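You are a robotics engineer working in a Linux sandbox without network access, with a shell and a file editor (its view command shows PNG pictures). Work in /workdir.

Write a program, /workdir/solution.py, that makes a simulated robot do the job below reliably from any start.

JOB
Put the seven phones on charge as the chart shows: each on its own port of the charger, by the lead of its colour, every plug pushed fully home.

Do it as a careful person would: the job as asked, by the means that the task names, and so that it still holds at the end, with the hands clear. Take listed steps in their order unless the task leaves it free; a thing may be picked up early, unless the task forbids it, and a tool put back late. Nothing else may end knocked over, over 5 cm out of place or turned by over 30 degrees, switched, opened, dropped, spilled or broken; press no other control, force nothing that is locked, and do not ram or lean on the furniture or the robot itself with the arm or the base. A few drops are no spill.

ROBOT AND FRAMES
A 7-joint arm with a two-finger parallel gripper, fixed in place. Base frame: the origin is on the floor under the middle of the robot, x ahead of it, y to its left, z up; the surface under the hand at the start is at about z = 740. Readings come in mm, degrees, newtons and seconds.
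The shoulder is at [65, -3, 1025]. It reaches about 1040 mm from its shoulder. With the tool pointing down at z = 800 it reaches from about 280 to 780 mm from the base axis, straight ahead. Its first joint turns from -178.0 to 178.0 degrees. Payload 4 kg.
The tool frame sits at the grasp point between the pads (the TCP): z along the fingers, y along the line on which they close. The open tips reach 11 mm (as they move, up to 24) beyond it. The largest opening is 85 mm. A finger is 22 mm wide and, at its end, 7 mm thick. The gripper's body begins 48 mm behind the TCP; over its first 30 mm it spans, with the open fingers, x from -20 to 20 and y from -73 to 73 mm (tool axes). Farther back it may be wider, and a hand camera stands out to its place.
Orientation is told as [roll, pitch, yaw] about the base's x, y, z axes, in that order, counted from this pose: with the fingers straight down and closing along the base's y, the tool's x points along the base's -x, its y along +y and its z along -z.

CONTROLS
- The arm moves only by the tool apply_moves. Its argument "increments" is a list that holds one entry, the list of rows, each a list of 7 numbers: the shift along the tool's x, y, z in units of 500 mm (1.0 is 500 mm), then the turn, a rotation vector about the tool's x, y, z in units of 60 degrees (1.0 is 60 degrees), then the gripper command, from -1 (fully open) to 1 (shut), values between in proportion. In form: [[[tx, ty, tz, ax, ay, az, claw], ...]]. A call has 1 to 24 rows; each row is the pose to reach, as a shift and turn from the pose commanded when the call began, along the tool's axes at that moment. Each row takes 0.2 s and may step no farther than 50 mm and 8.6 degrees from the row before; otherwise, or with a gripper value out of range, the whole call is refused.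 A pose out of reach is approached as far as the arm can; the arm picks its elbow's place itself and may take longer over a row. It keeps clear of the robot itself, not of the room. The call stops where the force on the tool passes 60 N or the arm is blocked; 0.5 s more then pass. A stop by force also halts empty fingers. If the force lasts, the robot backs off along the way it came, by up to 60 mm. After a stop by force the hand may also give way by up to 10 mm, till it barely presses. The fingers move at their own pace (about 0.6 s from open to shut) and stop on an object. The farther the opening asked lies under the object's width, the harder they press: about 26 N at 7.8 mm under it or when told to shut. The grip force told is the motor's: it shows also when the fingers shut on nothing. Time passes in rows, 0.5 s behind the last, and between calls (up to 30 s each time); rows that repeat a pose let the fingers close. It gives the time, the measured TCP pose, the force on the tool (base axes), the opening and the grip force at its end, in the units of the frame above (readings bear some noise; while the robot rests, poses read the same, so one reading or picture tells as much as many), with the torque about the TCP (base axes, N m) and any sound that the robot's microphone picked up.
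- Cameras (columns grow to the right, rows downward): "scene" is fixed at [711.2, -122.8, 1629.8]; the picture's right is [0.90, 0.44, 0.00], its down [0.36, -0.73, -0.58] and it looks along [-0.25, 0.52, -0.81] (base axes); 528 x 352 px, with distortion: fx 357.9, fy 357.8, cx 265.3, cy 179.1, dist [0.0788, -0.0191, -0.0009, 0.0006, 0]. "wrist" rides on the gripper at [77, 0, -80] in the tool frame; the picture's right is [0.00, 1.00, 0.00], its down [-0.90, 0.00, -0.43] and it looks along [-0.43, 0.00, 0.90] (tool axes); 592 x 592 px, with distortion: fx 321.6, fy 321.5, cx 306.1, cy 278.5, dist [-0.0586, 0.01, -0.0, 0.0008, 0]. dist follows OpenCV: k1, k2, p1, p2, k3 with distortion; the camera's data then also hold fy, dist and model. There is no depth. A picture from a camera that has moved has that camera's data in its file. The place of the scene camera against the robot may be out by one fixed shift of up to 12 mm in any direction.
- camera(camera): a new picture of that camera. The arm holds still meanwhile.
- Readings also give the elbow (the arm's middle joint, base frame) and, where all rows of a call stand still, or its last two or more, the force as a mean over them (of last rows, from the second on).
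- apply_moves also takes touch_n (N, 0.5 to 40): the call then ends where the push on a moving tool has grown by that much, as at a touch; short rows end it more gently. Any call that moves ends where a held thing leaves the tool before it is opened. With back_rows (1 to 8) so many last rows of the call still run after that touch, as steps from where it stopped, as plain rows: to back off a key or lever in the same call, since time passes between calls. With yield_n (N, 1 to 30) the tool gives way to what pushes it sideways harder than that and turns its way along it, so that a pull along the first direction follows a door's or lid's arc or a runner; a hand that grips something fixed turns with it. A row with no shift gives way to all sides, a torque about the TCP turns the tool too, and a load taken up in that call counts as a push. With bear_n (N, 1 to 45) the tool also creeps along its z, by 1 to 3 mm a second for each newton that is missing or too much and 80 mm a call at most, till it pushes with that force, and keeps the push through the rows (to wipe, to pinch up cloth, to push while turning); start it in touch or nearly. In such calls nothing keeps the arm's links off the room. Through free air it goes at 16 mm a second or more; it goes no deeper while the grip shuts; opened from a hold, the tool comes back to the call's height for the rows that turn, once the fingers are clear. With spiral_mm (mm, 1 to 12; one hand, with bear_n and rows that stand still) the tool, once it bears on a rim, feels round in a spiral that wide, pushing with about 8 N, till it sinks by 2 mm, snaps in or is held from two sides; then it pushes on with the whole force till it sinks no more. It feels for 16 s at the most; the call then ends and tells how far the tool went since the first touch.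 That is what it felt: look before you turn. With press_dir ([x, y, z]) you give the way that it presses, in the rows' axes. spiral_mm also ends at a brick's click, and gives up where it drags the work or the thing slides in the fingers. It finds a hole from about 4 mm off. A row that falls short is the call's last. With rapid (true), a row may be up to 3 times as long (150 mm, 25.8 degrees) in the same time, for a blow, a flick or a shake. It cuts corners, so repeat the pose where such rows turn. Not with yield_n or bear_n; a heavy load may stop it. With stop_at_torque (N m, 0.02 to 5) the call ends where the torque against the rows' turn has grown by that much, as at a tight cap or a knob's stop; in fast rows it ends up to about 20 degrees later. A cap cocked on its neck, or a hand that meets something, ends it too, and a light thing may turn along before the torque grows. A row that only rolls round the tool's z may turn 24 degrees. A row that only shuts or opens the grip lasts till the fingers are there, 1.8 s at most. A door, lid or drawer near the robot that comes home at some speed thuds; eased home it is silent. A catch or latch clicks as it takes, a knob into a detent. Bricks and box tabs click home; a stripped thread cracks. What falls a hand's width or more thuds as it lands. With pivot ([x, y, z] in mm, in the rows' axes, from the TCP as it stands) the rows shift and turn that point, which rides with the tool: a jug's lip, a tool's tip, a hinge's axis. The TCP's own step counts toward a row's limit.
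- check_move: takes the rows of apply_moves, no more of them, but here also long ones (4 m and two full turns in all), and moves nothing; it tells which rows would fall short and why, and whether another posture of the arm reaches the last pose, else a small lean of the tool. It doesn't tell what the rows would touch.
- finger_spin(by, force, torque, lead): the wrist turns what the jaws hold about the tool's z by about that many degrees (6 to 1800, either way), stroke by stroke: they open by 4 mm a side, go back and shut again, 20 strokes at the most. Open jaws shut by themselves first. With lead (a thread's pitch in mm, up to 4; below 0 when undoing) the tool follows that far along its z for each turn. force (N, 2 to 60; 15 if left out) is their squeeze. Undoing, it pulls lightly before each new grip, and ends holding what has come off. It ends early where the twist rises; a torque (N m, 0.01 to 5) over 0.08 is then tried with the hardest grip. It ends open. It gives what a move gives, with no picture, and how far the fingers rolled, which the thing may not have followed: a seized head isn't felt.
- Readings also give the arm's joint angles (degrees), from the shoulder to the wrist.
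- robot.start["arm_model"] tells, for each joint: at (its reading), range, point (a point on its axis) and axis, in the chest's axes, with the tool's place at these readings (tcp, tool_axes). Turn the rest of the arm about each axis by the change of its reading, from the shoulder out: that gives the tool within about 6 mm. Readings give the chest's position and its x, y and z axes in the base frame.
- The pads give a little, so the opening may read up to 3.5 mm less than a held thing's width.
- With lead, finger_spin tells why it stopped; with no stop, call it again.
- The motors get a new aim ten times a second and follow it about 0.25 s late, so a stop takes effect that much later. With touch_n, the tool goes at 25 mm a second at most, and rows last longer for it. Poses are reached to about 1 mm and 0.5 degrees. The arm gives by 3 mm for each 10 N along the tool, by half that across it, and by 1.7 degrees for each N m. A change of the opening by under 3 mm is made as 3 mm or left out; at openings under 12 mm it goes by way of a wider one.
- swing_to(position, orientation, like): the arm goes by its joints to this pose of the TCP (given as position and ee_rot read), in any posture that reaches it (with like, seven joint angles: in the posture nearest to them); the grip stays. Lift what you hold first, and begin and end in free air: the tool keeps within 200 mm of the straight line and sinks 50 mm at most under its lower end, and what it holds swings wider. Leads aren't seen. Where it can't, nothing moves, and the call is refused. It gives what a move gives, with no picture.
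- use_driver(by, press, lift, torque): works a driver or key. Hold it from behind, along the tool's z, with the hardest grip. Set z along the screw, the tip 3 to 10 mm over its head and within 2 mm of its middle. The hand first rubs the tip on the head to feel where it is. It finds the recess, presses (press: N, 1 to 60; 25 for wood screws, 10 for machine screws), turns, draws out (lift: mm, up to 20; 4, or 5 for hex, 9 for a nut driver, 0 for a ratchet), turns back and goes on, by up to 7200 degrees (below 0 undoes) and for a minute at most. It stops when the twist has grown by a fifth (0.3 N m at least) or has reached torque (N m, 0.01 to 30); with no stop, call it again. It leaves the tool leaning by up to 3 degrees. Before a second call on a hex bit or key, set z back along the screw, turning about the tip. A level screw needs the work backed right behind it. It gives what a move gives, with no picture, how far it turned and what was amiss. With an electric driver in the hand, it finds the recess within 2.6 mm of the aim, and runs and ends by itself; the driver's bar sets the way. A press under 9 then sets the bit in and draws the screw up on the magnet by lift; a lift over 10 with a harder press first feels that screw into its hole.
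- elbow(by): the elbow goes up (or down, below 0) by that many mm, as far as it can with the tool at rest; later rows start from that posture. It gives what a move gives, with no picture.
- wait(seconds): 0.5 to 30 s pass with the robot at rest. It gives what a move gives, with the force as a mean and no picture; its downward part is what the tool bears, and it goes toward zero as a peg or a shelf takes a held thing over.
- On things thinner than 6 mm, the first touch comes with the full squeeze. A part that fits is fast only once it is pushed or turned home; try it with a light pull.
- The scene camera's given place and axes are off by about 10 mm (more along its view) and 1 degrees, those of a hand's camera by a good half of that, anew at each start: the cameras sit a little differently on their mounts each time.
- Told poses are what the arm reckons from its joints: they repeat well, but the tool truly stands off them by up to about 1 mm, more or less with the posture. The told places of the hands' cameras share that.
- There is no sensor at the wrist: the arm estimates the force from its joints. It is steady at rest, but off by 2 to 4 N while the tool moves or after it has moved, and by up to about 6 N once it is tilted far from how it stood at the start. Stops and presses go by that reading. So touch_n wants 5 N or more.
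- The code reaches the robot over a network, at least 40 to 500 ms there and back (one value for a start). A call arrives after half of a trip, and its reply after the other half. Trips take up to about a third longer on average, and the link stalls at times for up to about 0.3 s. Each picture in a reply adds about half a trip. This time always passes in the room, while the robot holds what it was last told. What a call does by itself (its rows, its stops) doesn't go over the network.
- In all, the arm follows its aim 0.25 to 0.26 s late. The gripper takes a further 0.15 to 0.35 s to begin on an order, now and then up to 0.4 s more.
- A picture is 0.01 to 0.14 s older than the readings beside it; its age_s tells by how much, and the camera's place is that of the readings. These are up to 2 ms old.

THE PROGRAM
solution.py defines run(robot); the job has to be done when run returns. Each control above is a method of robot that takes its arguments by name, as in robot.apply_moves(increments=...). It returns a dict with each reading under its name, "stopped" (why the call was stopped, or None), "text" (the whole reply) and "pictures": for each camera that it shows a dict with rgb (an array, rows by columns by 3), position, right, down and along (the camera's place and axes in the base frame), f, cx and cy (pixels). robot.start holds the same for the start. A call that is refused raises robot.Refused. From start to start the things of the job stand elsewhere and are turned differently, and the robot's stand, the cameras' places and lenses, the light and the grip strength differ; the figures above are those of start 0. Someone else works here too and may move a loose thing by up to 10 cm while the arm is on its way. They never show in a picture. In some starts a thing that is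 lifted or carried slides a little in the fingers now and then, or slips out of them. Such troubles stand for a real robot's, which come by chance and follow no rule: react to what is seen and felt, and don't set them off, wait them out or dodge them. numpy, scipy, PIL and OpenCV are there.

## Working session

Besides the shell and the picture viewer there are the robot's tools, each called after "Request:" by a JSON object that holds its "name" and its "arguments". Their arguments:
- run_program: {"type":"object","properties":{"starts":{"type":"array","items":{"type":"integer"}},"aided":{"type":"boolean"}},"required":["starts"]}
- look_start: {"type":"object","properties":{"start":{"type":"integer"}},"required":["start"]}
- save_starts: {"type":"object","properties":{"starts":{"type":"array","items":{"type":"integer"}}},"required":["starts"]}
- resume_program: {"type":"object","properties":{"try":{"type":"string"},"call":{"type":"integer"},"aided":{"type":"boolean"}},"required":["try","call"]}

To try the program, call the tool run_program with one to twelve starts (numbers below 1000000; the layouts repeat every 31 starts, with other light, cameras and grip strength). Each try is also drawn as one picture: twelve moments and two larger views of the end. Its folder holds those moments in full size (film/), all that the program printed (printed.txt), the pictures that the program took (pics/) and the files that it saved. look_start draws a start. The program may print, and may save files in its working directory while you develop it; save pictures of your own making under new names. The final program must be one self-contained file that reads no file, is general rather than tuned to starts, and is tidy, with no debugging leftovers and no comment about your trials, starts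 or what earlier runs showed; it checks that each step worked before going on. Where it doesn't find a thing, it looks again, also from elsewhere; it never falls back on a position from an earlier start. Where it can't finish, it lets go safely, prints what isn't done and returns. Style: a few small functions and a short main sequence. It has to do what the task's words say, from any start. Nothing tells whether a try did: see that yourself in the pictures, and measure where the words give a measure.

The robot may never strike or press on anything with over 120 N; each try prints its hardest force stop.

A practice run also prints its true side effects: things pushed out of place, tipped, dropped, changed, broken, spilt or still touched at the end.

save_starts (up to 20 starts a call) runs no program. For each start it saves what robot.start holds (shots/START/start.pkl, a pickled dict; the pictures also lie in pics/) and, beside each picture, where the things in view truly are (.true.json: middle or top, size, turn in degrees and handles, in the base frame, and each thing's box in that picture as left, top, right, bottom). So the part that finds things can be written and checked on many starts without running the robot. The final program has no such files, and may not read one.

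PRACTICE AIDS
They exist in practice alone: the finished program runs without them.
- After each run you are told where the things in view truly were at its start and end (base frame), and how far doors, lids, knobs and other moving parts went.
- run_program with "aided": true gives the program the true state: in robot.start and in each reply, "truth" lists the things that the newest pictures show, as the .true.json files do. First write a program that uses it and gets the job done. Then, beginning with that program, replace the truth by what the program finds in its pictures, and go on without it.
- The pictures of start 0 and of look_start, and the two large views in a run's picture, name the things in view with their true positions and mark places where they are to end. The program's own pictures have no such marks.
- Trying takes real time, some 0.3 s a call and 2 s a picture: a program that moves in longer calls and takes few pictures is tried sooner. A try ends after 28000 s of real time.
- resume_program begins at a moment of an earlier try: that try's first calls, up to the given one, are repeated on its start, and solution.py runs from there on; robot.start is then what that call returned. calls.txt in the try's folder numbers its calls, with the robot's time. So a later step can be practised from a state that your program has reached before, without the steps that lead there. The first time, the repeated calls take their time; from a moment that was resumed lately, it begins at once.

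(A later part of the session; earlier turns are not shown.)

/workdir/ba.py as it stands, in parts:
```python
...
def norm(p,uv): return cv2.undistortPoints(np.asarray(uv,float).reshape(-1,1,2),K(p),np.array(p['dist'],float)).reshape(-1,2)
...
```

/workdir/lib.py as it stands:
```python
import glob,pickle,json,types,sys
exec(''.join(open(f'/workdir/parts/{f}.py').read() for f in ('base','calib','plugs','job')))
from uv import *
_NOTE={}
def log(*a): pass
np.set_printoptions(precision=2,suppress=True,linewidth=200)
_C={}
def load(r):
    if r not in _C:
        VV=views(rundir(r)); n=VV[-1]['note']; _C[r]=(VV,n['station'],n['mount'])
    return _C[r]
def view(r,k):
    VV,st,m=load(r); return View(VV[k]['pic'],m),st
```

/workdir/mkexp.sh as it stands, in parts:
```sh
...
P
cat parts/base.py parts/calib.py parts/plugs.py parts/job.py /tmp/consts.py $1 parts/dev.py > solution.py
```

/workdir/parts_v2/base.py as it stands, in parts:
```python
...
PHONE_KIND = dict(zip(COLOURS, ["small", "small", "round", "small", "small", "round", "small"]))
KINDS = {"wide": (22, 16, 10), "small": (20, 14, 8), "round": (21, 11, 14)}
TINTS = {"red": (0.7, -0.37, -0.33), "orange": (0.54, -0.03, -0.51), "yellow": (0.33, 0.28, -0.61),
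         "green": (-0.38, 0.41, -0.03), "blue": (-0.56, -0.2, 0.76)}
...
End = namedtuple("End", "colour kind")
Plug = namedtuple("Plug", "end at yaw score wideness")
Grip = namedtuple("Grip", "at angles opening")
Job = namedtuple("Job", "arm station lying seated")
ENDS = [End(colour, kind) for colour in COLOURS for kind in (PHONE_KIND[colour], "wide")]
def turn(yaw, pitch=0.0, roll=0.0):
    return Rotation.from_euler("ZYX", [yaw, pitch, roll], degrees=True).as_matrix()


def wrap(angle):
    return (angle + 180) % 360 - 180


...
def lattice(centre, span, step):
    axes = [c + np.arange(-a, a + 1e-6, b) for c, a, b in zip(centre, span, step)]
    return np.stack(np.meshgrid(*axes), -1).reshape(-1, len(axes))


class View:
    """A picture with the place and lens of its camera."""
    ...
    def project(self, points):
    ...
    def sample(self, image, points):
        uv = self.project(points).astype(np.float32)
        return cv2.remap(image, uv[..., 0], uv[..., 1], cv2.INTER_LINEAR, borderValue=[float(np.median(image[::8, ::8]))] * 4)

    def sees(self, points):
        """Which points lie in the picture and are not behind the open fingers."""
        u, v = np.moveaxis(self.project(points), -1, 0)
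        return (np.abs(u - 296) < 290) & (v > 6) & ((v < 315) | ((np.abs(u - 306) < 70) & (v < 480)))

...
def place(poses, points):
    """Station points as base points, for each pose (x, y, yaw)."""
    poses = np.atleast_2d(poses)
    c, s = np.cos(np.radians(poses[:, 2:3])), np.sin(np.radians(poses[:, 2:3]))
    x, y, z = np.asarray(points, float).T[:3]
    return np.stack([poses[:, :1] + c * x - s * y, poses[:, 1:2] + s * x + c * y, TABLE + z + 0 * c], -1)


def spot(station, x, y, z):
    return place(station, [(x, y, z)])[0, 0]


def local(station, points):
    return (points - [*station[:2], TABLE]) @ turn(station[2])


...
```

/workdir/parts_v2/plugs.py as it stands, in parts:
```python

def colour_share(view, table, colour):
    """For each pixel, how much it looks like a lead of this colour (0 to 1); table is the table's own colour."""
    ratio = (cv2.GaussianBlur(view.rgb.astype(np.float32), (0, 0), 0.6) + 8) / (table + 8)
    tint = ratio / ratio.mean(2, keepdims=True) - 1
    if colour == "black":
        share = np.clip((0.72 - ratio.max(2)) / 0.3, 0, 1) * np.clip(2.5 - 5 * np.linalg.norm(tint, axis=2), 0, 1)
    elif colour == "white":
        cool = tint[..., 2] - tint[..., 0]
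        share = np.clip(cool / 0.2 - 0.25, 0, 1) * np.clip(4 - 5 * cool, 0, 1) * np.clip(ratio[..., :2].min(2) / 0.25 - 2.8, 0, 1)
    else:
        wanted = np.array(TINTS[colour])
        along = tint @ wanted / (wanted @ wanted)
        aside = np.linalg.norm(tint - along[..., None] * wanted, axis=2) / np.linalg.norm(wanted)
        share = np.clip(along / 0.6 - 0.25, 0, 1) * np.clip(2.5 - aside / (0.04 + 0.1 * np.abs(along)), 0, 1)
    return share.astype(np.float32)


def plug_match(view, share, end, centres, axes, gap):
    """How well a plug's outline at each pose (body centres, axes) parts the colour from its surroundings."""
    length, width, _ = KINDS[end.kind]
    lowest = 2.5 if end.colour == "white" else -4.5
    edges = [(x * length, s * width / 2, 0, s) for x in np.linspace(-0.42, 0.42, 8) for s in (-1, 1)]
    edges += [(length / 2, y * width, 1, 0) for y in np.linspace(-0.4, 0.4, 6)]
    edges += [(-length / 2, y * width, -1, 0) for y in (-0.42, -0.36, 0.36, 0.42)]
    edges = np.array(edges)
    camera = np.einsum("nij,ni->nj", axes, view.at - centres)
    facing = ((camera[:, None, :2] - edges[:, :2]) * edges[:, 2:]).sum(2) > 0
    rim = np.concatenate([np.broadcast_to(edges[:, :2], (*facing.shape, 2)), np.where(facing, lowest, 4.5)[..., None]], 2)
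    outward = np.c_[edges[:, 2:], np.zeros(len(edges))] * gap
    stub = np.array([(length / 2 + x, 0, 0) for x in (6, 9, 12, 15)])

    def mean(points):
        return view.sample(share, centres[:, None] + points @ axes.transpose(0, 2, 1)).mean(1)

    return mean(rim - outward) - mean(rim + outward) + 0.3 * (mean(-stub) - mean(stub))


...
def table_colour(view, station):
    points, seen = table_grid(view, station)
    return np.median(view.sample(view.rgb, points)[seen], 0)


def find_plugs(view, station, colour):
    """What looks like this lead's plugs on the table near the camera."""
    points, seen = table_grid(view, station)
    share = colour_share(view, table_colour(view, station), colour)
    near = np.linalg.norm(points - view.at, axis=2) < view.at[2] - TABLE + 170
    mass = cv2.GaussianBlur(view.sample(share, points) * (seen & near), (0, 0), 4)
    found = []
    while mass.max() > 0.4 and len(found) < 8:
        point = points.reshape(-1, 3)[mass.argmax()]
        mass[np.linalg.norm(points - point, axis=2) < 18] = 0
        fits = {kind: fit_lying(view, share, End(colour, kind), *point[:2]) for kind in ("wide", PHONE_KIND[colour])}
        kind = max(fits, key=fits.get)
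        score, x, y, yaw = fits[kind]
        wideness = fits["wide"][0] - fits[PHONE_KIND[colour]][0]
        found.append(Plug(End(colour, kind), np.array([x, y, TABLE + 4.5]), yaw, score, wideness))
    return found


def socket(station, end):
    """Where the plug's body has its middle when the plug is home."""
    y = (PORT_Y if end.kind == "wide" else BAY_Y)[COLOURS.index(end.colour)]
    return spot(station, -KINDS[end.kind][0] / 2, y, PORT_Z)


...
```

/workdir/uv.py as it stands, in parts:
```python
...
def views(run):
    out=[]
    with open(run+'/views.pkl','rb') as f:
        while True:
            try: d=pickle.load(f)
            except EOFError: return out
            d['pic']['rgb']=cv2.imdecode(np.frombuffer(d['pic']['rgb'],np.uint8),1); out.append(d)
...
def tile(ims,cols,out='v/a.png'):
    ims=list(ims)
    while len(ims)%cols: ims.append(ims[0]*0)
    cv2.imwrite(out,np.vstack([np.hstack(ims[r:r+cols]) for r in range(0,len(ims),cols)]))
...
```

View /workdir/v/a.png

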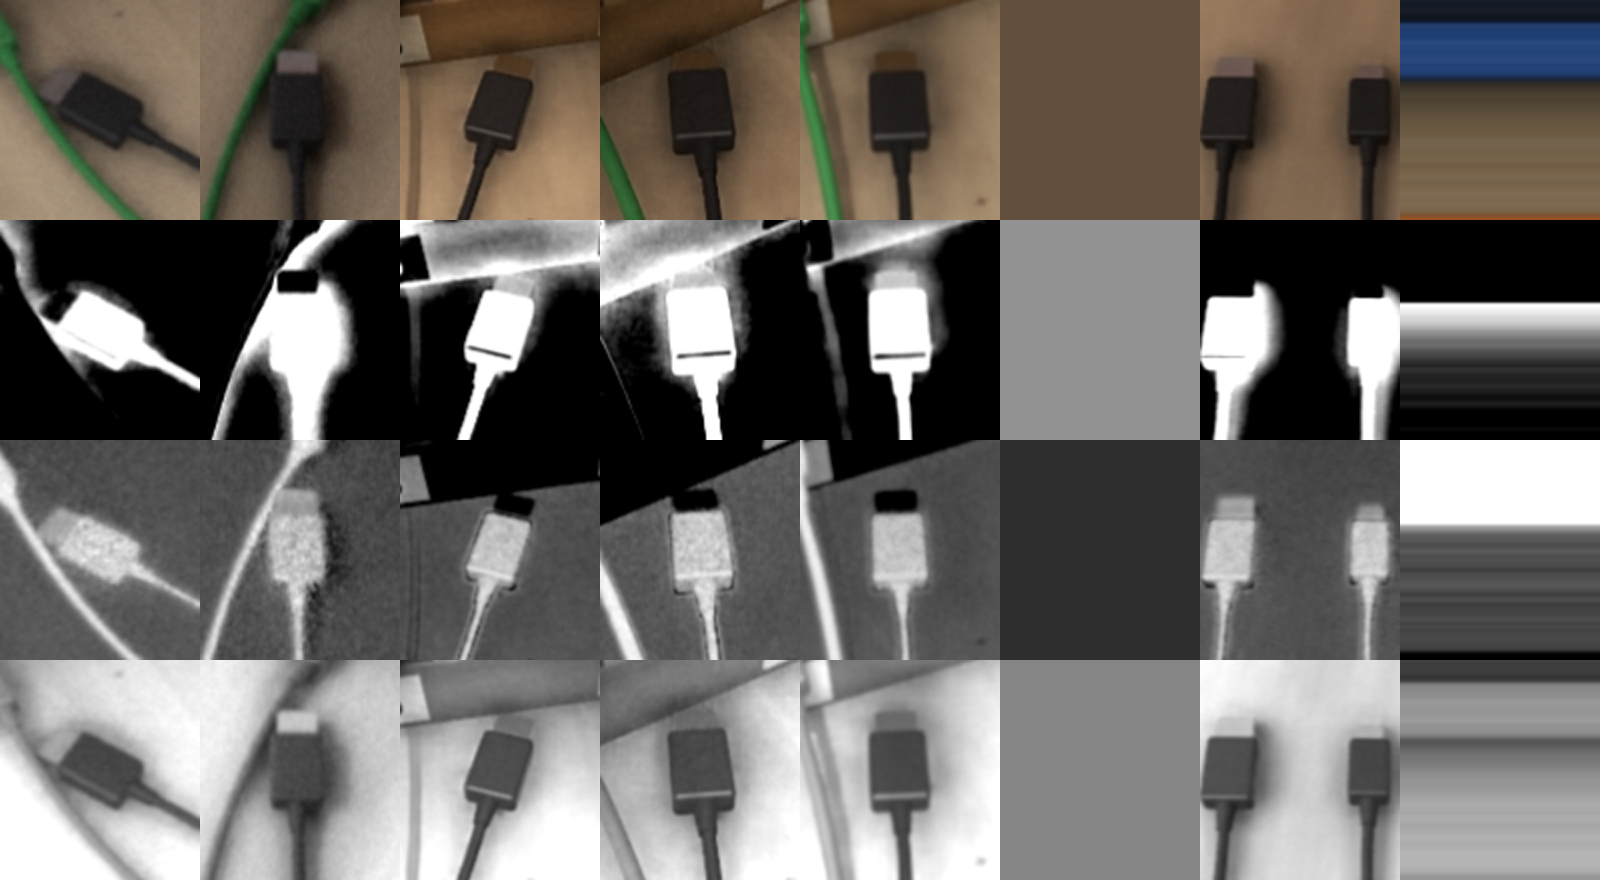

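```bash
cd /workdir; python - <<'E'
s=open('parts/plugs.py').read()
s=s.replace('''    if colour == "black":
        share = np.clip((0.72 - ratio.max(2)) / 0.3, 0, 1) * np.clip(2.5 - 5 * np.linalg.norm(tint, axis=2), 0, 1)
    elif colour == "white":
        cool = tint[..., 2] - tint[..., 0]
        share = np.clip(cool / 0.2 - 0.25, 0, 1) * np.clip(4 - 5 * cool, 0, 1) * np.clip(ratio[..., :2].min(2) / 0.25 - 2.8, 0, 1)
    else:
''','''    if colour not in TINTS:
        cool, light = tint[..., 2] - tint[..., 0], ratio[..., :2].min(2)
        share = np.clip(cool / 0.2 - 0.2, 0, 1) * np.clip(4 - 5 * cool, 0, 1) * np.clip(3 - 15 * tint[..., 1], 0, 1)
        share *= np.clip(light / 0.25 - 2.8 if colour == "white" else 3.2 - light / 0.2, 0, 1)
    else:
''')
s=s.replace('lowest = 2.5 if end.colour == "white" else -4.5','lowest = LOW.get(end.colour, -4.5)')
s=s.replace('def colour_share','LOW={"white":2.5,"black":0.0}\ndef colour_share')
open('parts/plugs.py','w').write(s)
E
cat > t21.py <<'E'
from lib import *
import lib
old={}; exec(''.join(open(f'parts_v2/{f}.py').read() for f in ('base','calib','plugs')),old)
for r in ('12:2','12:5','12:10','12:11','12:12','12:25'):
    VV,st,m=load(r); n=0
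    for d in VV:
        if d['tag'].endswith('hover') and d['note']['plug'][0][0]=='black' and n<4:
            n+=1; v=View(d['pic'],m); o=[p for p in old['find_plugs'](v,st,'black') if p.score>.6]
            line=f"{r} P{d['k']} old "+' '.join(f"{p.end.kind[0]}{local(st,p.at)[:2].round(1)}{wrap(p.yaw-st[2]):.0f} {p.score:.2f}" for p in o[:2])
            for low in (2.5,0,-2.5):
                lib.LOW['black']=low
                line+=f"\n      {low} "+' '.join(f"{p.end.kind[0]}{local(st,p.at)[:2].round(1)}{wrap(p.yaw-st[2]):.0f} {p.score:.2f} ({p.wideness:.2f})" for p in find_plugs(v,st,'black') if p.score>.5)
            if n in(1,3): print(line)
E
python t21.py
```

```text
12:2 P26 old w[-117.1 -243.3]-32 1.18 s[-141.9 -279.1]-32 1.13
      2.5 s[-116.3 -244.1]-32 0.99 (-0.04) s[-142.5 -279.5]-35 0.77 (-0.09) s[-127.1 -234.4]129 0.60 (-0.01)
      0 s[-115.8 -244.2]-31 1.01 (-0.11) s[-142.4 -279.7]-34 0.75 (-0.09) w[-130.6 -239.7]173 0.60 (0.02)
      -2.5 s[-116.3 -243.7]-31 1.08 (-0.28) s[-140.9 -278.6]-30 0.72 (-0.08) w[-130.2 -239.7]172 0.60 (0.04)
12:2 P29 old 
      2.5 w[ -97.8 -237.2]28 1.06 (0.27)
      0 w[ -97.5 -236.8]29 1.02 (0.16)
      -2.5 w[ -97.5 -236.8]29 0.98 (0.08)
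12:5 P30 old w[ -61.8 -277.3]-20 1.24 s[ -75.2 -319.1]-19 1.08
      2.5 s[ -63.1 -276.6]-19 1.02 (-0.09) s[ -75.5 -319.8]-23 0.77 (-0.08)
      0 s[ -62.2 -277.2]-19 1.05 (-0.10) s[ -75.2 -320.5]-23 0.76 (-0.11)
      -2.5 s[ -61.1 -277.2]-19 1.11 (-0.22) s[ -73.8 -321.6]-24 0.70 (-0.05)
12:5 P59 old w[ -61.3 -277.1]-19 1.22 s[ -74.  -276.1]177 0.60
      2.5 s[ -60.2 -277.5]-19 1.03 (-0.11)
      0 s[ -61.9 -276.8]-19 1.03 (-0.13)
      -2.5 s[ -60.5 -277.2]-18 1.13 (-0.31)
12:10 P28 old w[ -56.5 -295.8]-30 1.14 s[ -80.5 -335. ]-28 1.14
      2.5 w[ -57.  -295.2]-29 1.08 (0.11) s[ -80.2 -333.8]-27 0.85 (-0.10)
      0 s[ -56.2 -296.2]-29 1.04 (-0.01) s[ -81. -336.]-32 0.78 (-0.09)
      -2.5 s[ -56.2 -296.2]-29 1.10 (-0.12) s[ -80.8 -336.8]-33 0.74 (-0.04)
12:10 P67 old w[ -29.2 -259.5]150 0.77 w[ -39.8 -257.5]-180 0.62
      2.5 s[ -29.8 -260. ]-26 1.14 (-0.17)
      0 s[ -29.5 -259.8]-25 1.19 (-0.36)
      -2.5 s[ -29.  -259.8]-25 1.13 (-0.35)
12:11 P21 old w[-107.3 -268.2]0 1.22 s[-106.4 -312.3]0 1.03
      2.5 s[-106.5 -267.8]0 1.07 (-0.08) s[-106.6 -310.3]4 0.69 (-0.03)
      0 s[-106.5 -267.8]0 1.15 (-0.20) s[-105.5 -313.5]-4 0.69 (-0.06)
      -2.5 s[-106.5 -267.8]0 1.19 (-0.33) s[-103.2 -314.4]-6 0.68 (-0.04)
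12:11 P50 old w[ -82.1 -247.4]30 1.11 w[ -94.3 -250.9]-173 0.61
      2.5 s[ -83.1 -247. ]30 1.08 (-0.24)
      0 s[ -82.1 -246.6]30 1.09 (-0.34)
      -2.5 s[ -81.  -246.3]29 1.04 (-0.35)
12:12 P38 old w[-167.1 -265.6]-38 1.22 s[-179.9 -296.1]-33 1.23
      2.5 s[-166.5 -266.5]-39 1.05 (-0.07) s[-179.5 -295.1]-31 0.75 (-0.08)
      0 s[-166.7 -266. ]-38 1.11 (-0.23) s[-178.9 -295.6]-31 0.74 (-0.10)
      -2.5 s[-166.5 -265.8]-38 1.15 (-0.38) s[-179.8 -297.2]-35 0.69 (-0.05)
12:12 P45 old w[ -87.5 -245.3]3 1.22 w[ -87.4 -245.3]3 1.22
      2.5 s[ -87.4 -245. ]4 1.07 (-0.04)
      0 s[ -87.4 -245. ]4 1.14 (-0.17)
      -2.5 s[ -87. -245.]4 1.16 (-0.24)
12:25 P25 old w[-153.9 -268.8]8 1.10 s[-147.  -311.9]9 0.98
      2.5 s[-154.1 -268.4]8 1.04 (-0.02) s[-146.7 -312. ]6 0.77 (-0.10)
      0 s[-153.9 -268.2]8 1.12 (-0.17) s[-146.4 -312.4]5 0.77 (-0.13)
      -2.5 s[-153.2 -268.2]8 1.14 (-0.22) s[-146.  -313.1]4 0.68 (-0.06)
12:25 P110 old w[-138.2 -246.5]65 1.15
      2.5 s[-139.1 -245.6]66 1.06 (-0.13)
      0 s[-138.6 -245.8]65 1.12 (-0.35)
      -2.5 s[-138.1 -245.6]64 0.95 (-0.24)
```

```bash
cd /workdir; python - <<'E'
s=open('parts/plugs.py').read()
s=s.replace('''        share *= np.clip(light / 0.25 - 2.8 if colour == "white" else 3.2 - light / 0.2, 0, 1)
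''','''        share *= np.clip(light / 0.25 - 2.8 if colour == "white" else 3.2 - light / 0.2, 0, 1)
        if colour == "black":
            share = np.clip(LOW["g"] * cv2.GaussianBlur(share, (0, 0), LOW["s"]), 0, 1) * np.clip((LOW["a"] - light) / LOW["b"], 0, 1)
''')
s=s.replace('LOW={"white":2.5,"black":0.0}','LOW={"white":2.5,"g":4,"s":1.5,"a":0.75,"b":0.45}')
open('parts/plugs.py','w').write(s)
E
cat > t21.py <<'E'
from lib import *
import lib
old={}; exec(''.join(open(f'parts_v2/{f}.py').read() for f in ('base','calib','plugs')),old)
for r in ('12:2','12:5','12:10','12:11','12:12','12:25'):
    VV,st,m=load(r); n=0
    for d in VV:
        if d['tag'].endswith('hover') and d['note']['plug'][0][0]=='black' and n<4:
            n+=1
            if n not in (1,3): continue
            v=View(d['pic'],m); o=[p for p in old['find_plugs'](v,st,'black') if p.score>.6]
            line=f"{r} P{d['k']} old "+' '.join(f"{p.end.kind[0]}{local(st,p.at)[:2].round(1)}{wrap(p.yaw-st[2]):.0f} {p.score:.2f} ({p.wideness:.2f})" for p in o[:2])
            for cfg in (dict(g=4,s=1.5,a=.75,b=.45),dict(g=4,s=1.2,a=.75,b=.35)):
                lib.LOW.update(cfg)
                line+=f"\n      "+' '.join(f"{p.end.kind[0]}{local(st,p.at)[:2].round(1)}{wrap(p.yaw-st[2]):.0f} {p.score:.2f} ({p.wideness:.2f})" for p in find_plugs(v,st,'black') if p.score>.55)
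            print(line)
E
python t21.py
```

```text
12:2 P26 old w[-117.1 -243.3]-32 1.18 (0.17) s[-141.9 -279.1]-32 1.13 (-0.36)
      s[-116.8 -243.3]-31 1.00 (-0.03) s[-141.9 -279.1]-32 0.97 (-0.30) w[-129.9 -238.9]173 0.57 (0.04) s[-153.9 -275.3]168 0.57 (-0.03)
      w[-116.5 -243.5]-32 1.06 (0.09) s[-141.5 -279.2]-31 1.05 (-0.35) w[-130.2 -238.7]174 0.62 (0.01) s[-148.3 -272.7]129 0.63 (-0.04) s[-207.  -247.1]167 0.57 (-0.04)
12:2 P29 old 
      w[ -97.2 -237.9]26 0.81 (0.01) s[-112.3 -241.1]-163 0.60 (-0.06) w[-119.1 -255.1]-151 0.56 (0.00)
      s[ -95.8 -237.9]27 0.83 (-0.00) s[-113.8 -241.5]-163 0.62 (-0.06) s[-123.9 -245.7]-155 0.60 (-0.00)
12:5 P30 old w[ -61.8 -277.3]-20 1.24 (0.40) s[ -75.2 -319.1]-19 1.08 (-0.28)
      w[ -61.4 -277.3]-18 1.13 (0.28) s[ -75.1 -318.2]-17 0.77 (-0.06) s[ -76.3 -276.2]179 0.60 (-0.04) s[ -86.6 -311. ]135 0.61 (-0.03)
      w[ -61.1 -277.3]-19 1.14 (0.32) s[ -74.3 -320.7]-20 0.76 (-0.05) s[ -76.6 -275.9]176 0.61 (-0.04) s[ -85.3 -312.2]135 0.61 (-0.02)
12:5 P59 old w[ -61.3 -277.1]-19 1.22 (0.40) s[ -74.  -276.1]177 0.60 (-0.03)
      w[ -60.9 -277.1]-17 1.10 (0.25) s[ -75.8 -276.1]179 0.60 (-0.04) s[  -9.  -314.7]172 0.60 (-0.15)
      w[ -60.6 -277.4]-19 1.09 (0.26) s[ -71.1 -270.1]142 0.61 (-0.03)
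12:10 P28 old w[ -56.5 -295.8]-30 1.14 (0.29) s[ -80.5 -335. ]-28 1.14 (-0.35)
      w[ -56.  -295.8]-30 1.16 (0.31) s[ -80.2 -334.5]-28 0.83 (-0.10) s[ -66.2 -286.5]137 0.61 (-0.05) s[ -89.2 -326.2]127 0.61 (-0.05) w[-107.  -257.8]130 0.55 (0.05)
      w[ -55.8 -295.8]-30 1.19 (0.34) s[ -80.5 -336.5]-31 0.82 (-0.08) s[ -66.  -286.8]139 0.63 (-0.05) w[ -95.5 -318.5]143 0.61 (0.00) w[-107.2 -258. ]131 0.56 (0.05)
12:10 P67 old w[ -29.2 -259.5]150 0.77 (0.16) w[ -39.8 -257.5]-180 0.62 (0.05)
      s[ -28.2 -260. ]-26 1.11 (-0.02) w[ -41.2 -257.2]179 0.63 (0.00)
      s[ -28.2 -260. ]-26 1.15 (-0.09) w[ -41.  -257.2]179 0.63 (0.03)
12:11 P21 old w[-107.3 -268.2]0 1.22 (0.37) s[-106.4 -312.3]0 1.03 (-0.26)
      w[-106.9 -268.2]-1 1.12 (0.22) s[-106.2 -311.8]0 0.74 (-0.05) w[-106.9 -268.2]0 1.12 (0.53) s[-118.5 -308.6]156 0.65 (-0.07)
      w[-106.5 -268.2]0 1.12 (0.21) s[-104.1 -313.5]-2 0.73 (-0.03) s[-118.9 -308.6]156 0.64 (-0.08) s[-119.2 -264.3]162 0.61 (-0.05)
12:11 P50 old w[ -82.1 -247.4]30 1.11 (0.32) w[ -94.3 -250.9]-173 0.61 (0.03)
      s[ -81.2 -246.8]31 1.01 (-0.07) w[ -94.2 -250.3]-173 0.62 (0.03)
      s[ -80.8 -246.5]31 1.06 (-0.09) w[ -93.8 -250.3]-173 0.62 (0.03)
12:12 P38 old w[-167.1 -265.6]-38 1.22 (0.07) s[-179.9 -296.1]-33 1.23 (-0.45)
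      s[-166.7 -265.6]-38 1.13 (-0.18) s[-179.6 -296.1]-33 0.96 (-0.27) w[-178.7 -260.8]167 0.57 (0.01) w[-200.8 -289.8]149 0.62 (0.03)
      s[-166.7 -265.6]-38 1.11 (-0.10) s[-178.4 -296.9]-32 0.98 (-0.32) w[-178.7 -260.8]167 0.59 (0.01) w[-198.4 -290.8]152 0.60 (0.02)
12:12 P45 old w[ -87.5 -245.3]3 1.22 (0.36) w[ -87.4 -245.3]3 1.22 (0.38)
      w[ -87.2 -245.2]4 1.10 (0.22) s[ -99.4 -242.8]168 0.58 (-0.04) s[-161.4 -255.5]-162 0.60 (-0.07)
      w[ -87. -245.]3 1.13 (0.24) s[ -98.8 -242.7]166 0.60 (-0.07) s[-161.4 -255.5]-162 0.63 (-0.08) s[-195.6 -264.6]-150 0.60 (-0.02) s[-178.  -248.9]180 0.57 (-0.05)
12:25 P25 old w[-153.9 -268.8]8 1.10 (0.21) s[-147.  -311.9]9 0.98 (-0.17)
      w[-153.6 -268.5]9 1.07 (0.17) s[-147.1 -311.6]8 0.83 (-0.17) s[-167.2 -273.9]-157 0.61 (-0.04) s[-159.4 -310.5]166 0.65 (-0.05)
      w[-153.7 -268.4]9 1.10 (0.17) s[-146.2 -311.8]7 0.85 (-0.15) s[-165.2 -273. ]-157 0.64 (-0.05) s[-159.8 -310.1]166 0.65 (-0.06)
12:25 P110 old w[-138.2 -246.5]65 1.15 (0.16)
      s[-137.5 -245.8]65 1.10 (-0.27) w[-146.5 -255.1]-143 0.57 (0.01)
      s[-137.5 -245.5]66 1.16 (-0.31) s[-139.6 -257.4]-95 0.59 (-0.01)
```

```bash
cd /workdir; sed -n 1,22p parts/plugs.py; cat > t22.py <<'E'
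from lib import *
for r,k,ps in (('12:2',26,[(-117,-243),(-142,-279)]),('12:2',29,[(-97,-238)]),('12:5',30,[(-61.8,-277.3),(-75.2,-319.1)]),('12:10',28,[(-56.5,-295.8),(-80.5,-335)]),('12:11',21,[(-107.3,-268.2),(-106.4,-312.3)]),('12:12',38,[(-167.1,-265.6),(-179.9,-296.1)]),('12:25',25,[(-153.9,-268.8),(-147,-311.9)])):
    v,st=view(r,k); tb=table_colour(v,st)
    ratio=(cv2.GaussianBlur(v.rgb.astype(np.float32),(0,0),0.6)+8)/(tb+8); tint=ratio/ratio.mean(2,keepdims=True)-1
    for p in ps:
        P=place(st,lattice((*p,9),(4,3,0),(1,1,1)))
        t=v.sample(tint,P)[0]; q=v.sample(ratio,P)[0]
        ring=place(st,[(p[0]+a,p[1]+b,0) for a in (-5,0,5) for b in (-16,16)])
        t2=v.sample(tint,ring)[0]
        print(r,k,tb,'ratio',q.mean(0),'cool %.2f+-%.2f g %.2f'%((t[:,2]-t[:,0]).mean(),(t[:,2]-t[:,0]).std(),t[:,1].mean()),'ring',v.sample(ratio,ring)[0].mean(1).min().round(2),(t2[:,2]-t2[:,0]).mean().round(2))
E
python t22.py
```

```text
LOW={"white":2.5,"g":4,"s":1.5,"a":0.75,"b":0.45}
def colour_share(view, table, colour):
    """For each pixel, how much it looks like a lead of this colour (0 to 1); table is the table's own colour."""
    ratio = (cv2.GaussianBlur(view.rgb.astype(np.float32), (0, 0), 0.6) + 8) / (table + 8)
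    tint = ratio / ratio.mean(2, keepdims=True) - 1
    if colour not in TINTS:
        cool, light = tint[..., 2] - tint[..., 0], ratio[..., :2].min(2)
        share = np.clip(cool / 0.2 - 0.2, 0, 1) * np.clip(4 - 5 * cool, 0, 1) * np.clip(3 - 15 * tint[..., 1], 0, 1)
        share *= np.clip(light / 0.25 - 2.8 if colour == "white" else 3.2 - light / 0.2, 0, 1)
        if colour == "black":
            share = np.clip(LOW["g"] * cv2.GaussianBlur(share, (0, 0), LOW["s"]), 0, 1) * np.clip((LOW["a"] - light) / LOW["b"], 0, 1)
    else:
        wanted = np.array(TINTS[colour])
        along = tint @ wanted / (wanted @ wanted)
        aside = np.linalg.norm(tint - along[..., None] * wanted, axis=2) / np.linalg.norm(wanted)
        share = np.clip(along / 0.6 - 0.25, 0, 1) * np.clip(2.5 - aside / (0.04 + 0.1 * np.abs(along)), 0, 1)
    return share.astype(np.float32)


def plug_match(view, share, end, centres, axes, gap):
12:2 26 [147. 129. 107.] ratio [0.3  0.32 0.4 ] cool 0.29+-0.02 g -0.05 ring 0.57 0.09
12:2 26 [147. 129. 107.] ratio [0.26 0.29 0.35] cool 0.30+-0.02 g -0.04 ring 0.79 -0.01
12:2 29 [139. 121. 101.] ratio [0.25 0.27 0.33] cool 0.25+-0.03 g -0.04 ring 0.27 0.14
12:5 30 [156. 135. 102.] ratio [0.28 0.31 0.38] cool 0.31+-0.01 g -0.04 ring 0.79 -0.01
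12:5 30 [156. 135. 102.] ratio [0.28 0.31 0.38] cool 0.31+-0.02 g -0.04 ring 0.95 0.0
12:10 28 [155. 125.  96.] ratio [0.26 0.29 0.35] cool 0.29+-0.02 g -0.04 ring 0.69 -0.0
12:10 28 [155. 125.  96.] ratio [0.31 0.34 0.42] cool 0.32+-0.02 g -0.04 ring 1.03 0.01
12:11 21 [216. 178. 135.] ratio [0.29 0.32 0.39] cool 0.28+-0.01 g -0.04 ring 0.88 -0.01
12:11 21 [216. 178. 135.] ratio [0.24 0.27 0.32] cool 0.28+-0.01 g -0.03 ring 0.82 -0.02
12:12 38 [171. 145. 114.] ratio [0.29 0.32 0.4 ] cool 0.30+-0.01 g -0.05 ring 0.75 0.01
12:12 38 [171. 145. 114.] ratio [0.26 0.29 0.35] cool 0.31+-0.01 g -0.04 ring 0.88 0.0
12:25 25 [160. 132. 102.] ratio [0.29 0.32 0.39] cool 0.30+-0.01 g -0.05 ring 0.89 0.0
12:25 25 [160. 132. 102.] ratio [0.24 0.27 0.32] cool 0.29+-0.01 g -0.04 ring 0.73 -0.02
```

```bash
cd /workdir; cat > t23.py <<'E'
from lib import *
ims=[]
for r,k,p in (('12:11',21,(-106.4,-312.3,5)),('12:11',21,(-107.3,-268.2,5)),('12:5',30,(-75.2,-319.1,5)),('12:2',29,(-97,-238,5)),('12:10',67,(-29,-260,5)),('12:11',50,(-82,-247,5))):
    v,st=view(r,k); u,w=v.project(spot(st,*p)); S=3
    tb=table_colour(v,st)
    cr=lambda im:cv2.resize(cv2.flip(cv2.getRectSubPix(im,(80,90),(float(u),float(w))),-1),None,fx=S,fy=S,interpolation=cv2.INTER_CUBIC)
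    g=lambda a:np.repeat((np.clip(a,0,1)*255).astype(np.uint8)[...,None],3,2)
    ims.append(np.vstack([cr(v.rgb[:,:,::-1].copy()),cr(g(colour_share(v,tb,'black')))]))
tile(ims,6)
E
python t23.py
```

```text
(no output)
```

View /workdir/v/a.png

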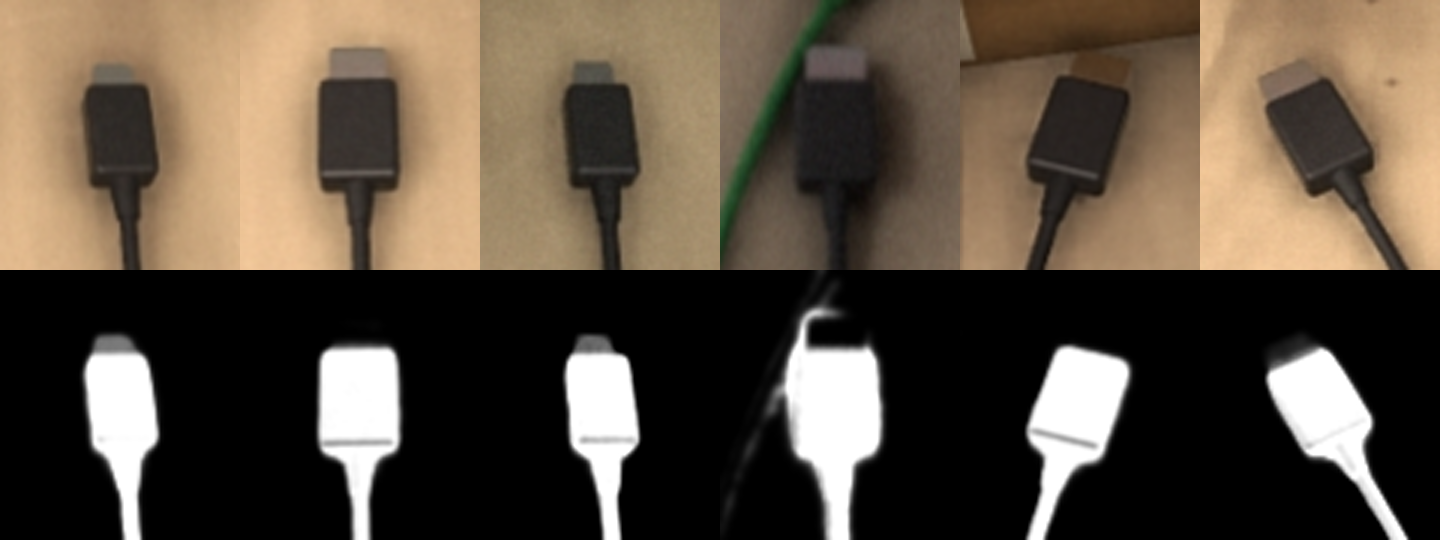

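```bash
cd /workdir; cat > t24.py <<'E'
from lib import *
old={}; exec(''.join(open(f'parts_v2/{f}.py').read() for f in ('base','calib','plugs')),old)
for r,k,p,yaw in (('12:11',21,(-106.4,-312.3),0),('12:11',21,(-107.3,-268.2),0)):
    v,st=view(r,k); tb=table_colour(v,st)
    for name,sh in (('old',old['colour_share'](v,tb,'black')),('new',colour_share(v,tb,'black'))):
        ys=np.arange(-12,12.1,1.0)
        print(name,'y',(v.sample(sh,place(st,[(p[0],p[1]+y,9) for y in ys]))[0]*9).round().astype(int))
        print(name,'x',(v.sample(sh,place(st,[(p[0]+y*1.5,p[1]+5,9) for y in ys]))[0]*9).round().astype(int))
    print(local(st,v.at))
E
python t24.py
```

```text
old y [0 0 1 2 3 3 8 9 9 9 9 9 9 9 9 9 9 9 9 9 7 1 0 0 0]
old x [2 4 5 9 9 9 9 9 9 9 9 9 9 9 9 9 9 9 9 3 1 0 0 0 0]
new y [0 0 0 0 0 1 6 9 9 9 9 9 9 9 9 9 9 9 9 8 2 0 0 0 0]
new x [0 1 3 7 9 9 9 9 9 9 9 9 9 9 9 9 9 9 9 4 2 1 0 0 0]
[-195.34 -267.65  183.27]
old y [0 0 0 2 6 9 9 9 9 9 9 9 9 9 9 9 9 9 9 9 7 0 0 0 0]
old x [0 0 1 9 9 4 9 9 9 9 9 9 9 9 9 9 9 9 9 8 0 0 0 0 0]
new y [0 0 0 0 4 9 9 9 9 9 9 9 9 9 9 9 9 9 9 9 6 0 0 0 0]
new x [0 0 0 5 9 6 9 9 9 9 9 9 9 9 9 9 9 9 9 8 2 0 0 0 0]
[-195.34 -267.65  183.27]
```

```bash
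cd /workdir; python - <<'E'
import json,glob
f=sorted(glob.glob('shots/0/**/*scene*.true.json',recursive=True))[0]
for t in json.load(open(f)) if isinstance(json.load(open(f)),list) else json.load(open(f))['things']:
    if 'plug' in t.get('name','') and any(c in t['name'] for c in ('yellow','red')): print(t)
E
cat > t25.py <<'E'
from lib import *
# mean silhouette widths / lengths in centred hover views
import collections
R=collections.defaultdict(list)
for r in ('12:2','12:5','12:10','12:11','12:25'):
    VV,st,m=load(r); seen=set()
    for d in VV:
        if not d['tag'].endswith('hover'): continue
        end=End(*d['note']['plug'][0])
        if end in seen: continue
        v=View(d['pic'],m)
        F=[p for p in find_plugs(v,st,end.colour) if p.score>.9 and np.linalg.norm(p.at-d['note']['plug'][1])<10]
        if not F: continue
        p=F[0]; c=(v.at-p.at)@turn(p.yaw)
        if abs(c[1])>12: continue
        seen.add(end); sh=colour_share(v,table_colour(v,st),end.colour)
        t=np.arange(-20,20,0.1)
        prof=lambda pts:v.sample(sh,(p.at+pts@turn(p.yaw).T)[None])[0]
        w=np.mean([prof(np.c_[t*0+x,t*.7,t*0+4]) for x in(-4,0,4)],0); w=(w>0.5*w[150:250].mean()).sum()*.07
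        W=KINDS[end.kind][1]
        l=np.mean([prof(np.c_[t,t*0+y,t*0+4]) for y in(-W*.4,W*.4)],0); l=(l>0.5*l[150:250].mean()).sum()*.1
        R[end].append((w,l,c[0],c[2]))
for e in ENDS:
    if R[e]: print(e,len(R[e]),np.median(R[e],0))
E
python t25.py
```

```text
{'name': 'wide red plug', 'centre': [293.0, 548.0, 744.0], 'size': [16.0, 9.0, 40.0], 'yaw': -75.0, 'tilt': 90, 'foot_top_z': [740.0, 749.0], 'box': [226, 150, 238, 155]}
{'name': 'small red plug', 'centre': [281.0, 590.0, 744.0], 'size': [14.0, 9.0, 36.0], 'yaw': -75.0, 'tilt': 90, 'foot_top_z': [740.0, 749.0], 'box': [229, 140, 240, 146]}
{'name': 'wide yellow plug', 'centre': [396.0, 514.0, 744.0], 'size': [16.0, 9.0, 40.0], 'yaw': -32.0, 'tilt': 90, 'foot_top_z': [740.0, 749.0], 'box': [250, 166, 261, 174]}
{'name': 'round yellow plug', 'centre': [358.0, 534.0, 744.0], 'size': [11.0, 9.0, 43.0], 'yaw': -30.0, 'tilt': 90, 'foot_top_z': [740.0, 749.0], 'box': [241, 159, 253, 166]}
End(colour='white', kind='small') 4 [  13.41   24.25 -117.94  142.67]
End(colour='white', kind='wide') 4 [ 16.35  25.55 -94.6  175.64]
End(colour='red', kind='small') 5 [  13.37   23.5  -104.08  157.31]
End(colour='red', kind='wide') 5 [ 16.38  25.1  -87.55 177.27]
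End(colour='yellow', kind='round') 5 [  11.62   23.9  -103.82  166.41]
End(colour='yellow', kind='wide') 5 [ 17.08  25.5  -86.12 177.36]
End(colour='blue', kind='small') 5 [ 13.65  22.4  -87.32 176.64]
End(colour='blue', kind='wide') 4 [ 16.55  25.4  -90.83 175.63]
End(colour='orange', kind='small') 5 [ 13.79  22.6  -85.78 176.64]
End(colour='orange', kind='wide') 5 [ 16.73  25.4  -86.55 176.34]
End(colour='green', kind='round') 5 [ 11.06  22.2  -86.49 177.29]
End(colour='green', kind='wide') 5 [ 16.52  24.7  -86.14 176.73]
End(colour='black', kind='small') 5 [ 13.51  21.3  -85.96 177.49]
End(colour='black', kind='wide') 4 [ 16.45  24.15 -86.04 178.63]
```

```bash
cd /workdir; python - <<'E'
s=open('parts/plugs.py').read()
s=s.replace('LOW={"white":2.5,"g":4,"s":1.5,"a":0.75,"b":0.45}\n','')
s=s.replace('np.clip(LOW["g"] * cv2.GaussianBlur(share, (0, 0), LOW["s"]), 0, 1) * np.clip((LOW["a"] - light) / LOW["b"], 0, 1)','np.clip(4 * cv2.GaussianBlur(share, (0, 0), 1.4), 0, 1) * np.clip((0.8 - light) / 0.42, 0, 1)')
s=s.replace('lowest = LOW.get(end.colour, -4.5)','lowest = 2.5 if end.colour == "white" else -3')
s=s.replace('np.where(facing, lowest, 4.5)','np.where(facing, lowest, 3.5)')
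open('parts/plugs.py','w').write(s)
s=open('parts/base.py').read()
s=s.replace('"small": (20, 14, 8)','"small": (20, 13.5, 8)')
open('parts/base.py','w').write(s)
E
cat > t26.py <<'E'
from lib import *
import collections
old={}; exec(''.join(open(f'parts_v2/{f}.py').read() for f in ('base','calib','plugs')),old)
R=collections.defaultdict(list); other=[]
for r in ('12:2','12:5','12:10','12:11','12:12','12:25'):
    VV,st,m=load(r); cnt=collections.Counter()
    for d in VV:
        if not d['tag'].endswith('hover'): continue
        end=End(*d['note']['plug'][0]); cnt[end]+=1
        if cnt[end]>2: continue
        v=View(d['pic'],m); O=[p for p in old['find_plugs'](v,st,end.colour) if p.score>.75]; N=find_plugs(v,st,end.colour)
        for o in O:
            n=[p for p in N if np.linalg.norm(p.at-o.at)<5]
            if not n: print('lost',r,d['k'],o.end,o.score); continue
            n=max(n,key=lambda p:p.score)
            R[tuple(o.end)].append((o.score,n.score,o.wideness,n.wideness,*((n.at-o.at)@turn(o.yaw))[:2],abs(wrap(n.yaw-o.yaw))))
        other+=[(round(float(p.score),2),r,d['k'],end.colour) for p in N if all(np.linalg.norm(p.at-o.at)>14 for o in O)]
for e in sorted(R): a=np.array(R[e]); print(e,len(a),np.median(a,0),'min',a[:,:2].min(0),'wideness range',a[:,3].min().round(2),a[:,3].max().round(2))
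print(sorted(other)[::-1][:12])
E
python t26.py
```

```text
('black', 'small') 9 [ 1.14  1.11 -0.35 -0.37  0.67 -0.01  1.  ] min [0.98 1.  ] wideness range -0.45 -0.3
('black', 'wide') 19 [1.14 1.15 0.25 0.36 0.79 0.23 0.  ] min [0.77 0.88] wideness range -0.39 0.46
('blue', 'small') 8 [ 1.15  1.18 -0.39 -0.39  0.03  0.1   0.5 ] min [0.83 1.05] wideness range -0.45 -0.27
('blue', 'wide') 16 [1.19 1.17 0.3  0.39 0.   0.   0.5 ] min [1.04 1.04] wideness range 0.28 0.44
('green', 'round') 7 [ 1.12  1.21 -0.41 -0.46  0.71  0.02  0.  ] min [0.99 1.15] wideness range -0.47 -0.42
('green', 'wide') 18 [1.17 1.23 0.33 0.4  0.24 0.   0.  ] min [1.06 1.18] wideness range 0.38 0.43
('orange', 'small') 19 [ 1.1   1.2  -0.32 -0.41  0.15  0.    1.  ] min [0.79 0.99] wideness range -0.44 -0.22
('orange', 'wide') 10 [ 1.23  1.19  0.38  0.38  0.22 -0.05  0.  ] min [1.21 1.14] wideness range 0.32 0.41
('red', 'small') 7 [ 1.13  1.26 -0.35 -0.43  0.33  0.1   1.  ] min [0.93 1.2 ] wideness range -0.48 -0.42
('red', 'wide') 19 [1.21 1.25 0.23 0.43 0.16 0.   0.  ] min [0.84 1.1 ] wideness range 0.33 0.48
('white', 'small') 13 [ 1.09  1.13 -0.31 -0.33  0.71 -0.05  0.  ] min [0.81 0.86] wideness range -0.39 0.13
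('white', 'wide') 21 [ 1.09  1.12  0.26  0.29  0.73 -0.13  0.  ] min [0.78 0.91] wideness range -0.39 0.35
('yellow', 'round') 10 [ 1.08  1.16 -0.38 -0.42  0.41  0.03  0.  ] min [0.78 0.75] wideness range -0.44 -0.11
('yellow', 'wide') 20 [1.19 1.15 0.36 0.37 0.23 0.   0.  ] min [1.04 0.99] wideness range 0.17 0.42
[(1.1, '12:10', 29, 'black'), (0.86, '12:12', 190, 'black'), (0.84, '12:2', 29, 'black'), (0.77, '12:12', 190, 'black'), (0.66, '12:10', 29, 'black'), (0.66, '12:10', 26, 'green'), (0.66, '12:10', 25, 'green'), (0.65, '12:25', 17, 'yellow'), (0.65, '12:25', 16, 'yellow'), (0.65, '12:12', 45, 'black'), (0.65, '12:11', 12, 'white'), (0.65, '12:10', 65, 'green')]
```

```bash
cd /workdir; python - <<'E'
s=open('parts/base.py').read()
s=s.replace('Plug = namedtuple("Plug", "end at yaw score wideness")','Plug = namedtuple("Plug", "end at yaw pitch score wideness")')
s=s.replace('Grip = namedtuple("Grip", "at angles opening")','Grip = namedtuple("Grip", "at angles opening plug")')
open('parts/base.py','w').write(s)
s=open('parts/plugs.py').read()
s=s.replace('yaw, score, wideness))','yaw, 0.0, score, wideness))')
s=s.replace('''def socket(station, end):''','''def fit_tilt(views, station, plug):
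    """The plug's pose from two views, the last of which found it: a raised cable may stand it on its nose."""
    length, _, tip = KINDS[plug.end.kind]
    feet = np.array([(-length / 2, 4.5), (length / 2, 4.5), (length / 2 + tip, 2.2)])
    shares = [colour_share(view, table_colour(view, station), plug.end.colour) for view in views]
    sight = (views[-1].at - plug.at) / (views[-1].at - plug.at)[2]
    best = (0, 0, 0, 15, 4)
    for span, step, gap in (((3, 1.5, 9, 25, 4), (1.5, 1.5, 3, 5, 2), 1.5), ((1, 1, 2, 4, 1.5), (0.5, 0.5, 1, 1, 0.5), 0.8)):
        poses = lattice(best, span, step)
        pitch, lift = np.radians(poses[:, 3]), np.abs(poses[:, 4])
        rise = (np.c_[np.sin(pitch), np.cos(pitch)] @ feet.T).max(1) + lift - 4.5
        centres = plug.at + poses[:, :2] @ turn(plug.yaw)[:, :2].T + rise[:, None] * sight
        axes = Rotation.from_euler("ZY", poses[:, 2:4] + [plug.yaw, 0], degrees=True).as_matrix()
        scores = np.mean([plug_match(view, share, plug.end, centres, axes, gap) for view, share in zip(views, shares)], 0)
        k = np.argmax(scores - 0.01 * lift - 0.001 * np.abs(poses[:, 3]))
        best = poses[k]
    log(" tilt", best, round(float(scores[k]), 2), round(float(rise[k]), 1))
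    return plug._replace(at=centres[k], yaw=plug.yaw + best[2], pitch=best[3], score=scores[k])


def socket(station, end):''')
open('parts/plugs.py','w').write(s)
E
cat > t27.py <<'E'
from lib import *
import lib,time
out=[]
lib.log=lambda *a: out.append(a)
for r in ('12:2','12:5','12:10','12:11','12:12','12:25'):
    VV,st,m=load(r); n=0
    for a,b in zip(VV,VV[1:]):
        if not(a['tag'].endswith('hover') and b['tag'].endswith('hover')) or b['call']-a['call']>4: continue
        end=End(*b['note']['plug'][0])
        V=[View(d['pic'],m) for d in (a,b)]
        base=(V[0].at-V[1].at)@turn(b['note']['plug'][2])
        if abs(base[1])<35: continue
        F=[p for p in find_plugs(V[1],st,end.colour) if p.score>.68 and np.linalg.norm(p.at-b['note']['plug'][1])<12]
        if not F or not V[0].sees(F[0].at): continue
        n+=1
        if n>11: break
        t=time.time(); p=fit_tilt(V,st,F[0]._replace(end=end))
        print(r,a['k'],b['k'],*end,'base %.0f'%base[1],'single %.2f w%.2f'%(F[0].score,F[0].wideness),*out[-1][1:],'%.1fs'%(time.time()-t))
E
python t27.py
```

```text
12:2 12 13 yellow round base -40 single 1.16 w-0.44 [ 0.5  0.   1.   6.  -1. ] 1.06 2.1 0.3s
12:2 17 18 blue small base 44 single 1.16 w-0.39 [ 0.   0.   2.  -6.  -0.5] 1.07 1.5 0.3s
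12:2 94 95 red wide base 58 single 1.02 w0.27 [ 0.  0.  2. -9.  0.] 1.06 1.7 0.3s
12:2 97 98 red wide base 44 single 1.10 w0.35 [ 0.   0.   1.  -6.  -1.5] 1.05 2.6 0.3s
12:2 99 100 red wide base 46 single 1.11 w0.37 [ 0.   0.   1.  -3.   2.5] 1.04 3.1 0.3s
12:2 102 103 red wide base 36 single 0.74 w0.09 [ 2. -1. -7. 15.  3.] 0.77 6.1 0.3s
12:5 14 15 red wide base -88 single 1.25 w0.43 [ 0.5  0.  -1.   2.  -0.5] 1.17 0.9 0.3s
12:5 18 19 yellow wide base -80 single 1.17 w0.40 [ 0.   0.  -1.  -4.  -0.5] 1.08 1.3 0.3s
12:5 22 23 blue wide base -77 single 1.16 w0.42 [ 0.  0. -1. -2. -1.] 1.1 1.4 0.3s
12:5 25 26 blue wide base -61 single 1.16 w0.38 [ 0.   0.  -1.  -5.  -0.5] 1.1 1.4 0.3s
12:5 56 57 green wide base -41 single 1.24 w0.43 [ 0.   0.  -1.   2.  -1.5] 1.15 1.9 0.3s
12:10 11 12 red small base 58 single 1.27 w-0.43 [ 0.  0. -1. -3. -1.] 1.23 1.5 0.3s
12:10 14 15 red wide base -58 single 1.26 w0.43 [ 0.  0.  0. -4. -1.] 1.22 1.8 0.3s
12:10 18 19 yellow wide base -62 single 1.13 w0.34 [ 0.  0. -2. -5.  0.] 1.08 0.9 0.3s
12:10 22 23 orange wide base -40 single 1.14 w0.32 [ 0.   0.   0.  -6.  -1.5] 1.16 2.6 0.3s
12:10 67 68 black wide base 49 single 1.10 w0.33 [ 0.   0.  -1.  -1.  -1.5] 1.09 1.7 0.3s
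12:11 11 12 white wide base -95 single 1.14 w0.31 [ 0.   0.  -2.  -3.  -1.5] 1.07 2.1 0.3s
12:11 15 16 yellow wide base -63 single 1.13 w0.35 [ 0.  0. -2. -6. -1.] 1.09 2.1 0.3s
12:11 26 27 green wide base 72 single 1.24 w0.40 [-0.5  0.   1.  -4.   1.5] 1.13 2.3 0.3s
12:11 28 29 orange small base 77 single 0.99 w-0.21 [-0.5  0.   0.   3.   3.5] 0.91 4.0 0.3s
12:11 35 36 red small base -50 single 1.27 w-0.46 [ 0.   0.  -1.  -1.  -0.5] 1.15 0.7 0.3s
12:12 51 52 orange wide base 45 single 1.17 w0.35 [-0.5  0.   0.  -3.   0. ] 1.09 0.6 0.3s
12:12 103 104 black wide base -53 single 1.18 w0.32 [ 0.5  0.   1.  10.   0. ] 1.05 1.8 0.3s
12:12 106 107 black wide base -56 single 1.13 w0.27 [ 0.  0. -3. 13.  0.] 1.01 2.4 0.3s
12:12 109 110 black wide base -58 single 1.10 w0.19 [ 0.5  0.  -2.  16.   0. ] 1.0 3.4 0.3s
12:12 112 113 black wide base -58 single 1.07 w0.15 [ 0.5  0.  -2.  18.   0. ] 0.97 4.1 0.3s
12:12 115 116 black wide base -63 single 1.04 w0.08 [ 1.5  0.   0.  22.   0. ] 0.89 5.4 0.3s
12:12 118 119 black wide base -63 single 0.99 w0.13 [ 1.5  0.  -3.  20.   0. ] 0.86 4.7 0.3s
12:12 181 182 black wide base -56 single 1.04 w0.09 [ 1.  0.  0. 21.  0.] 0.91 5.1 0.3s
12:12 185 186 black wide base -53 single 1.05 w0.11 [ 1.  0.  1. 21.  0.] 0.92 5.1 0.3s
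12:12 308 309 black wide base -48 single 1.02 w0.08 [ 1.5  0.  -1.  24.   0. ] 0.92 6.1 0.3s
12:12 314 315 black wide base -56 single 0.89 w0.11 [ 3.   0.5  2.  24.   0. ] 0.79 6.1 0.3s
12:25 12 13 red wide base -61 single 1.26 w0.44 [ 0.  0.  0. -3.  0.] 1.17 0.6 0.3s
12:25 18 19 blue small base -89 single 1.19 w-0.40 [ 0.  0. -1.  1.  1.] 1.04 1.2 0.3s
12:25 59 60 yellow wide base 42 single 0.86 w0.18 [ -1.5   0.5   1.  -14.    0. ] 0.87 2.5 0.3s
12:25 123 124 yellow wide base 53 single 1.07 w0.33 [ 0.  0.  1. -8.  0.] 1.0 1.5 0.3s
12:25 131 132 red wide base -140 single 1.24 w0.43 [ 0.   0.   1.   1.  -0.5] 1.15 0.7 0.3s
```

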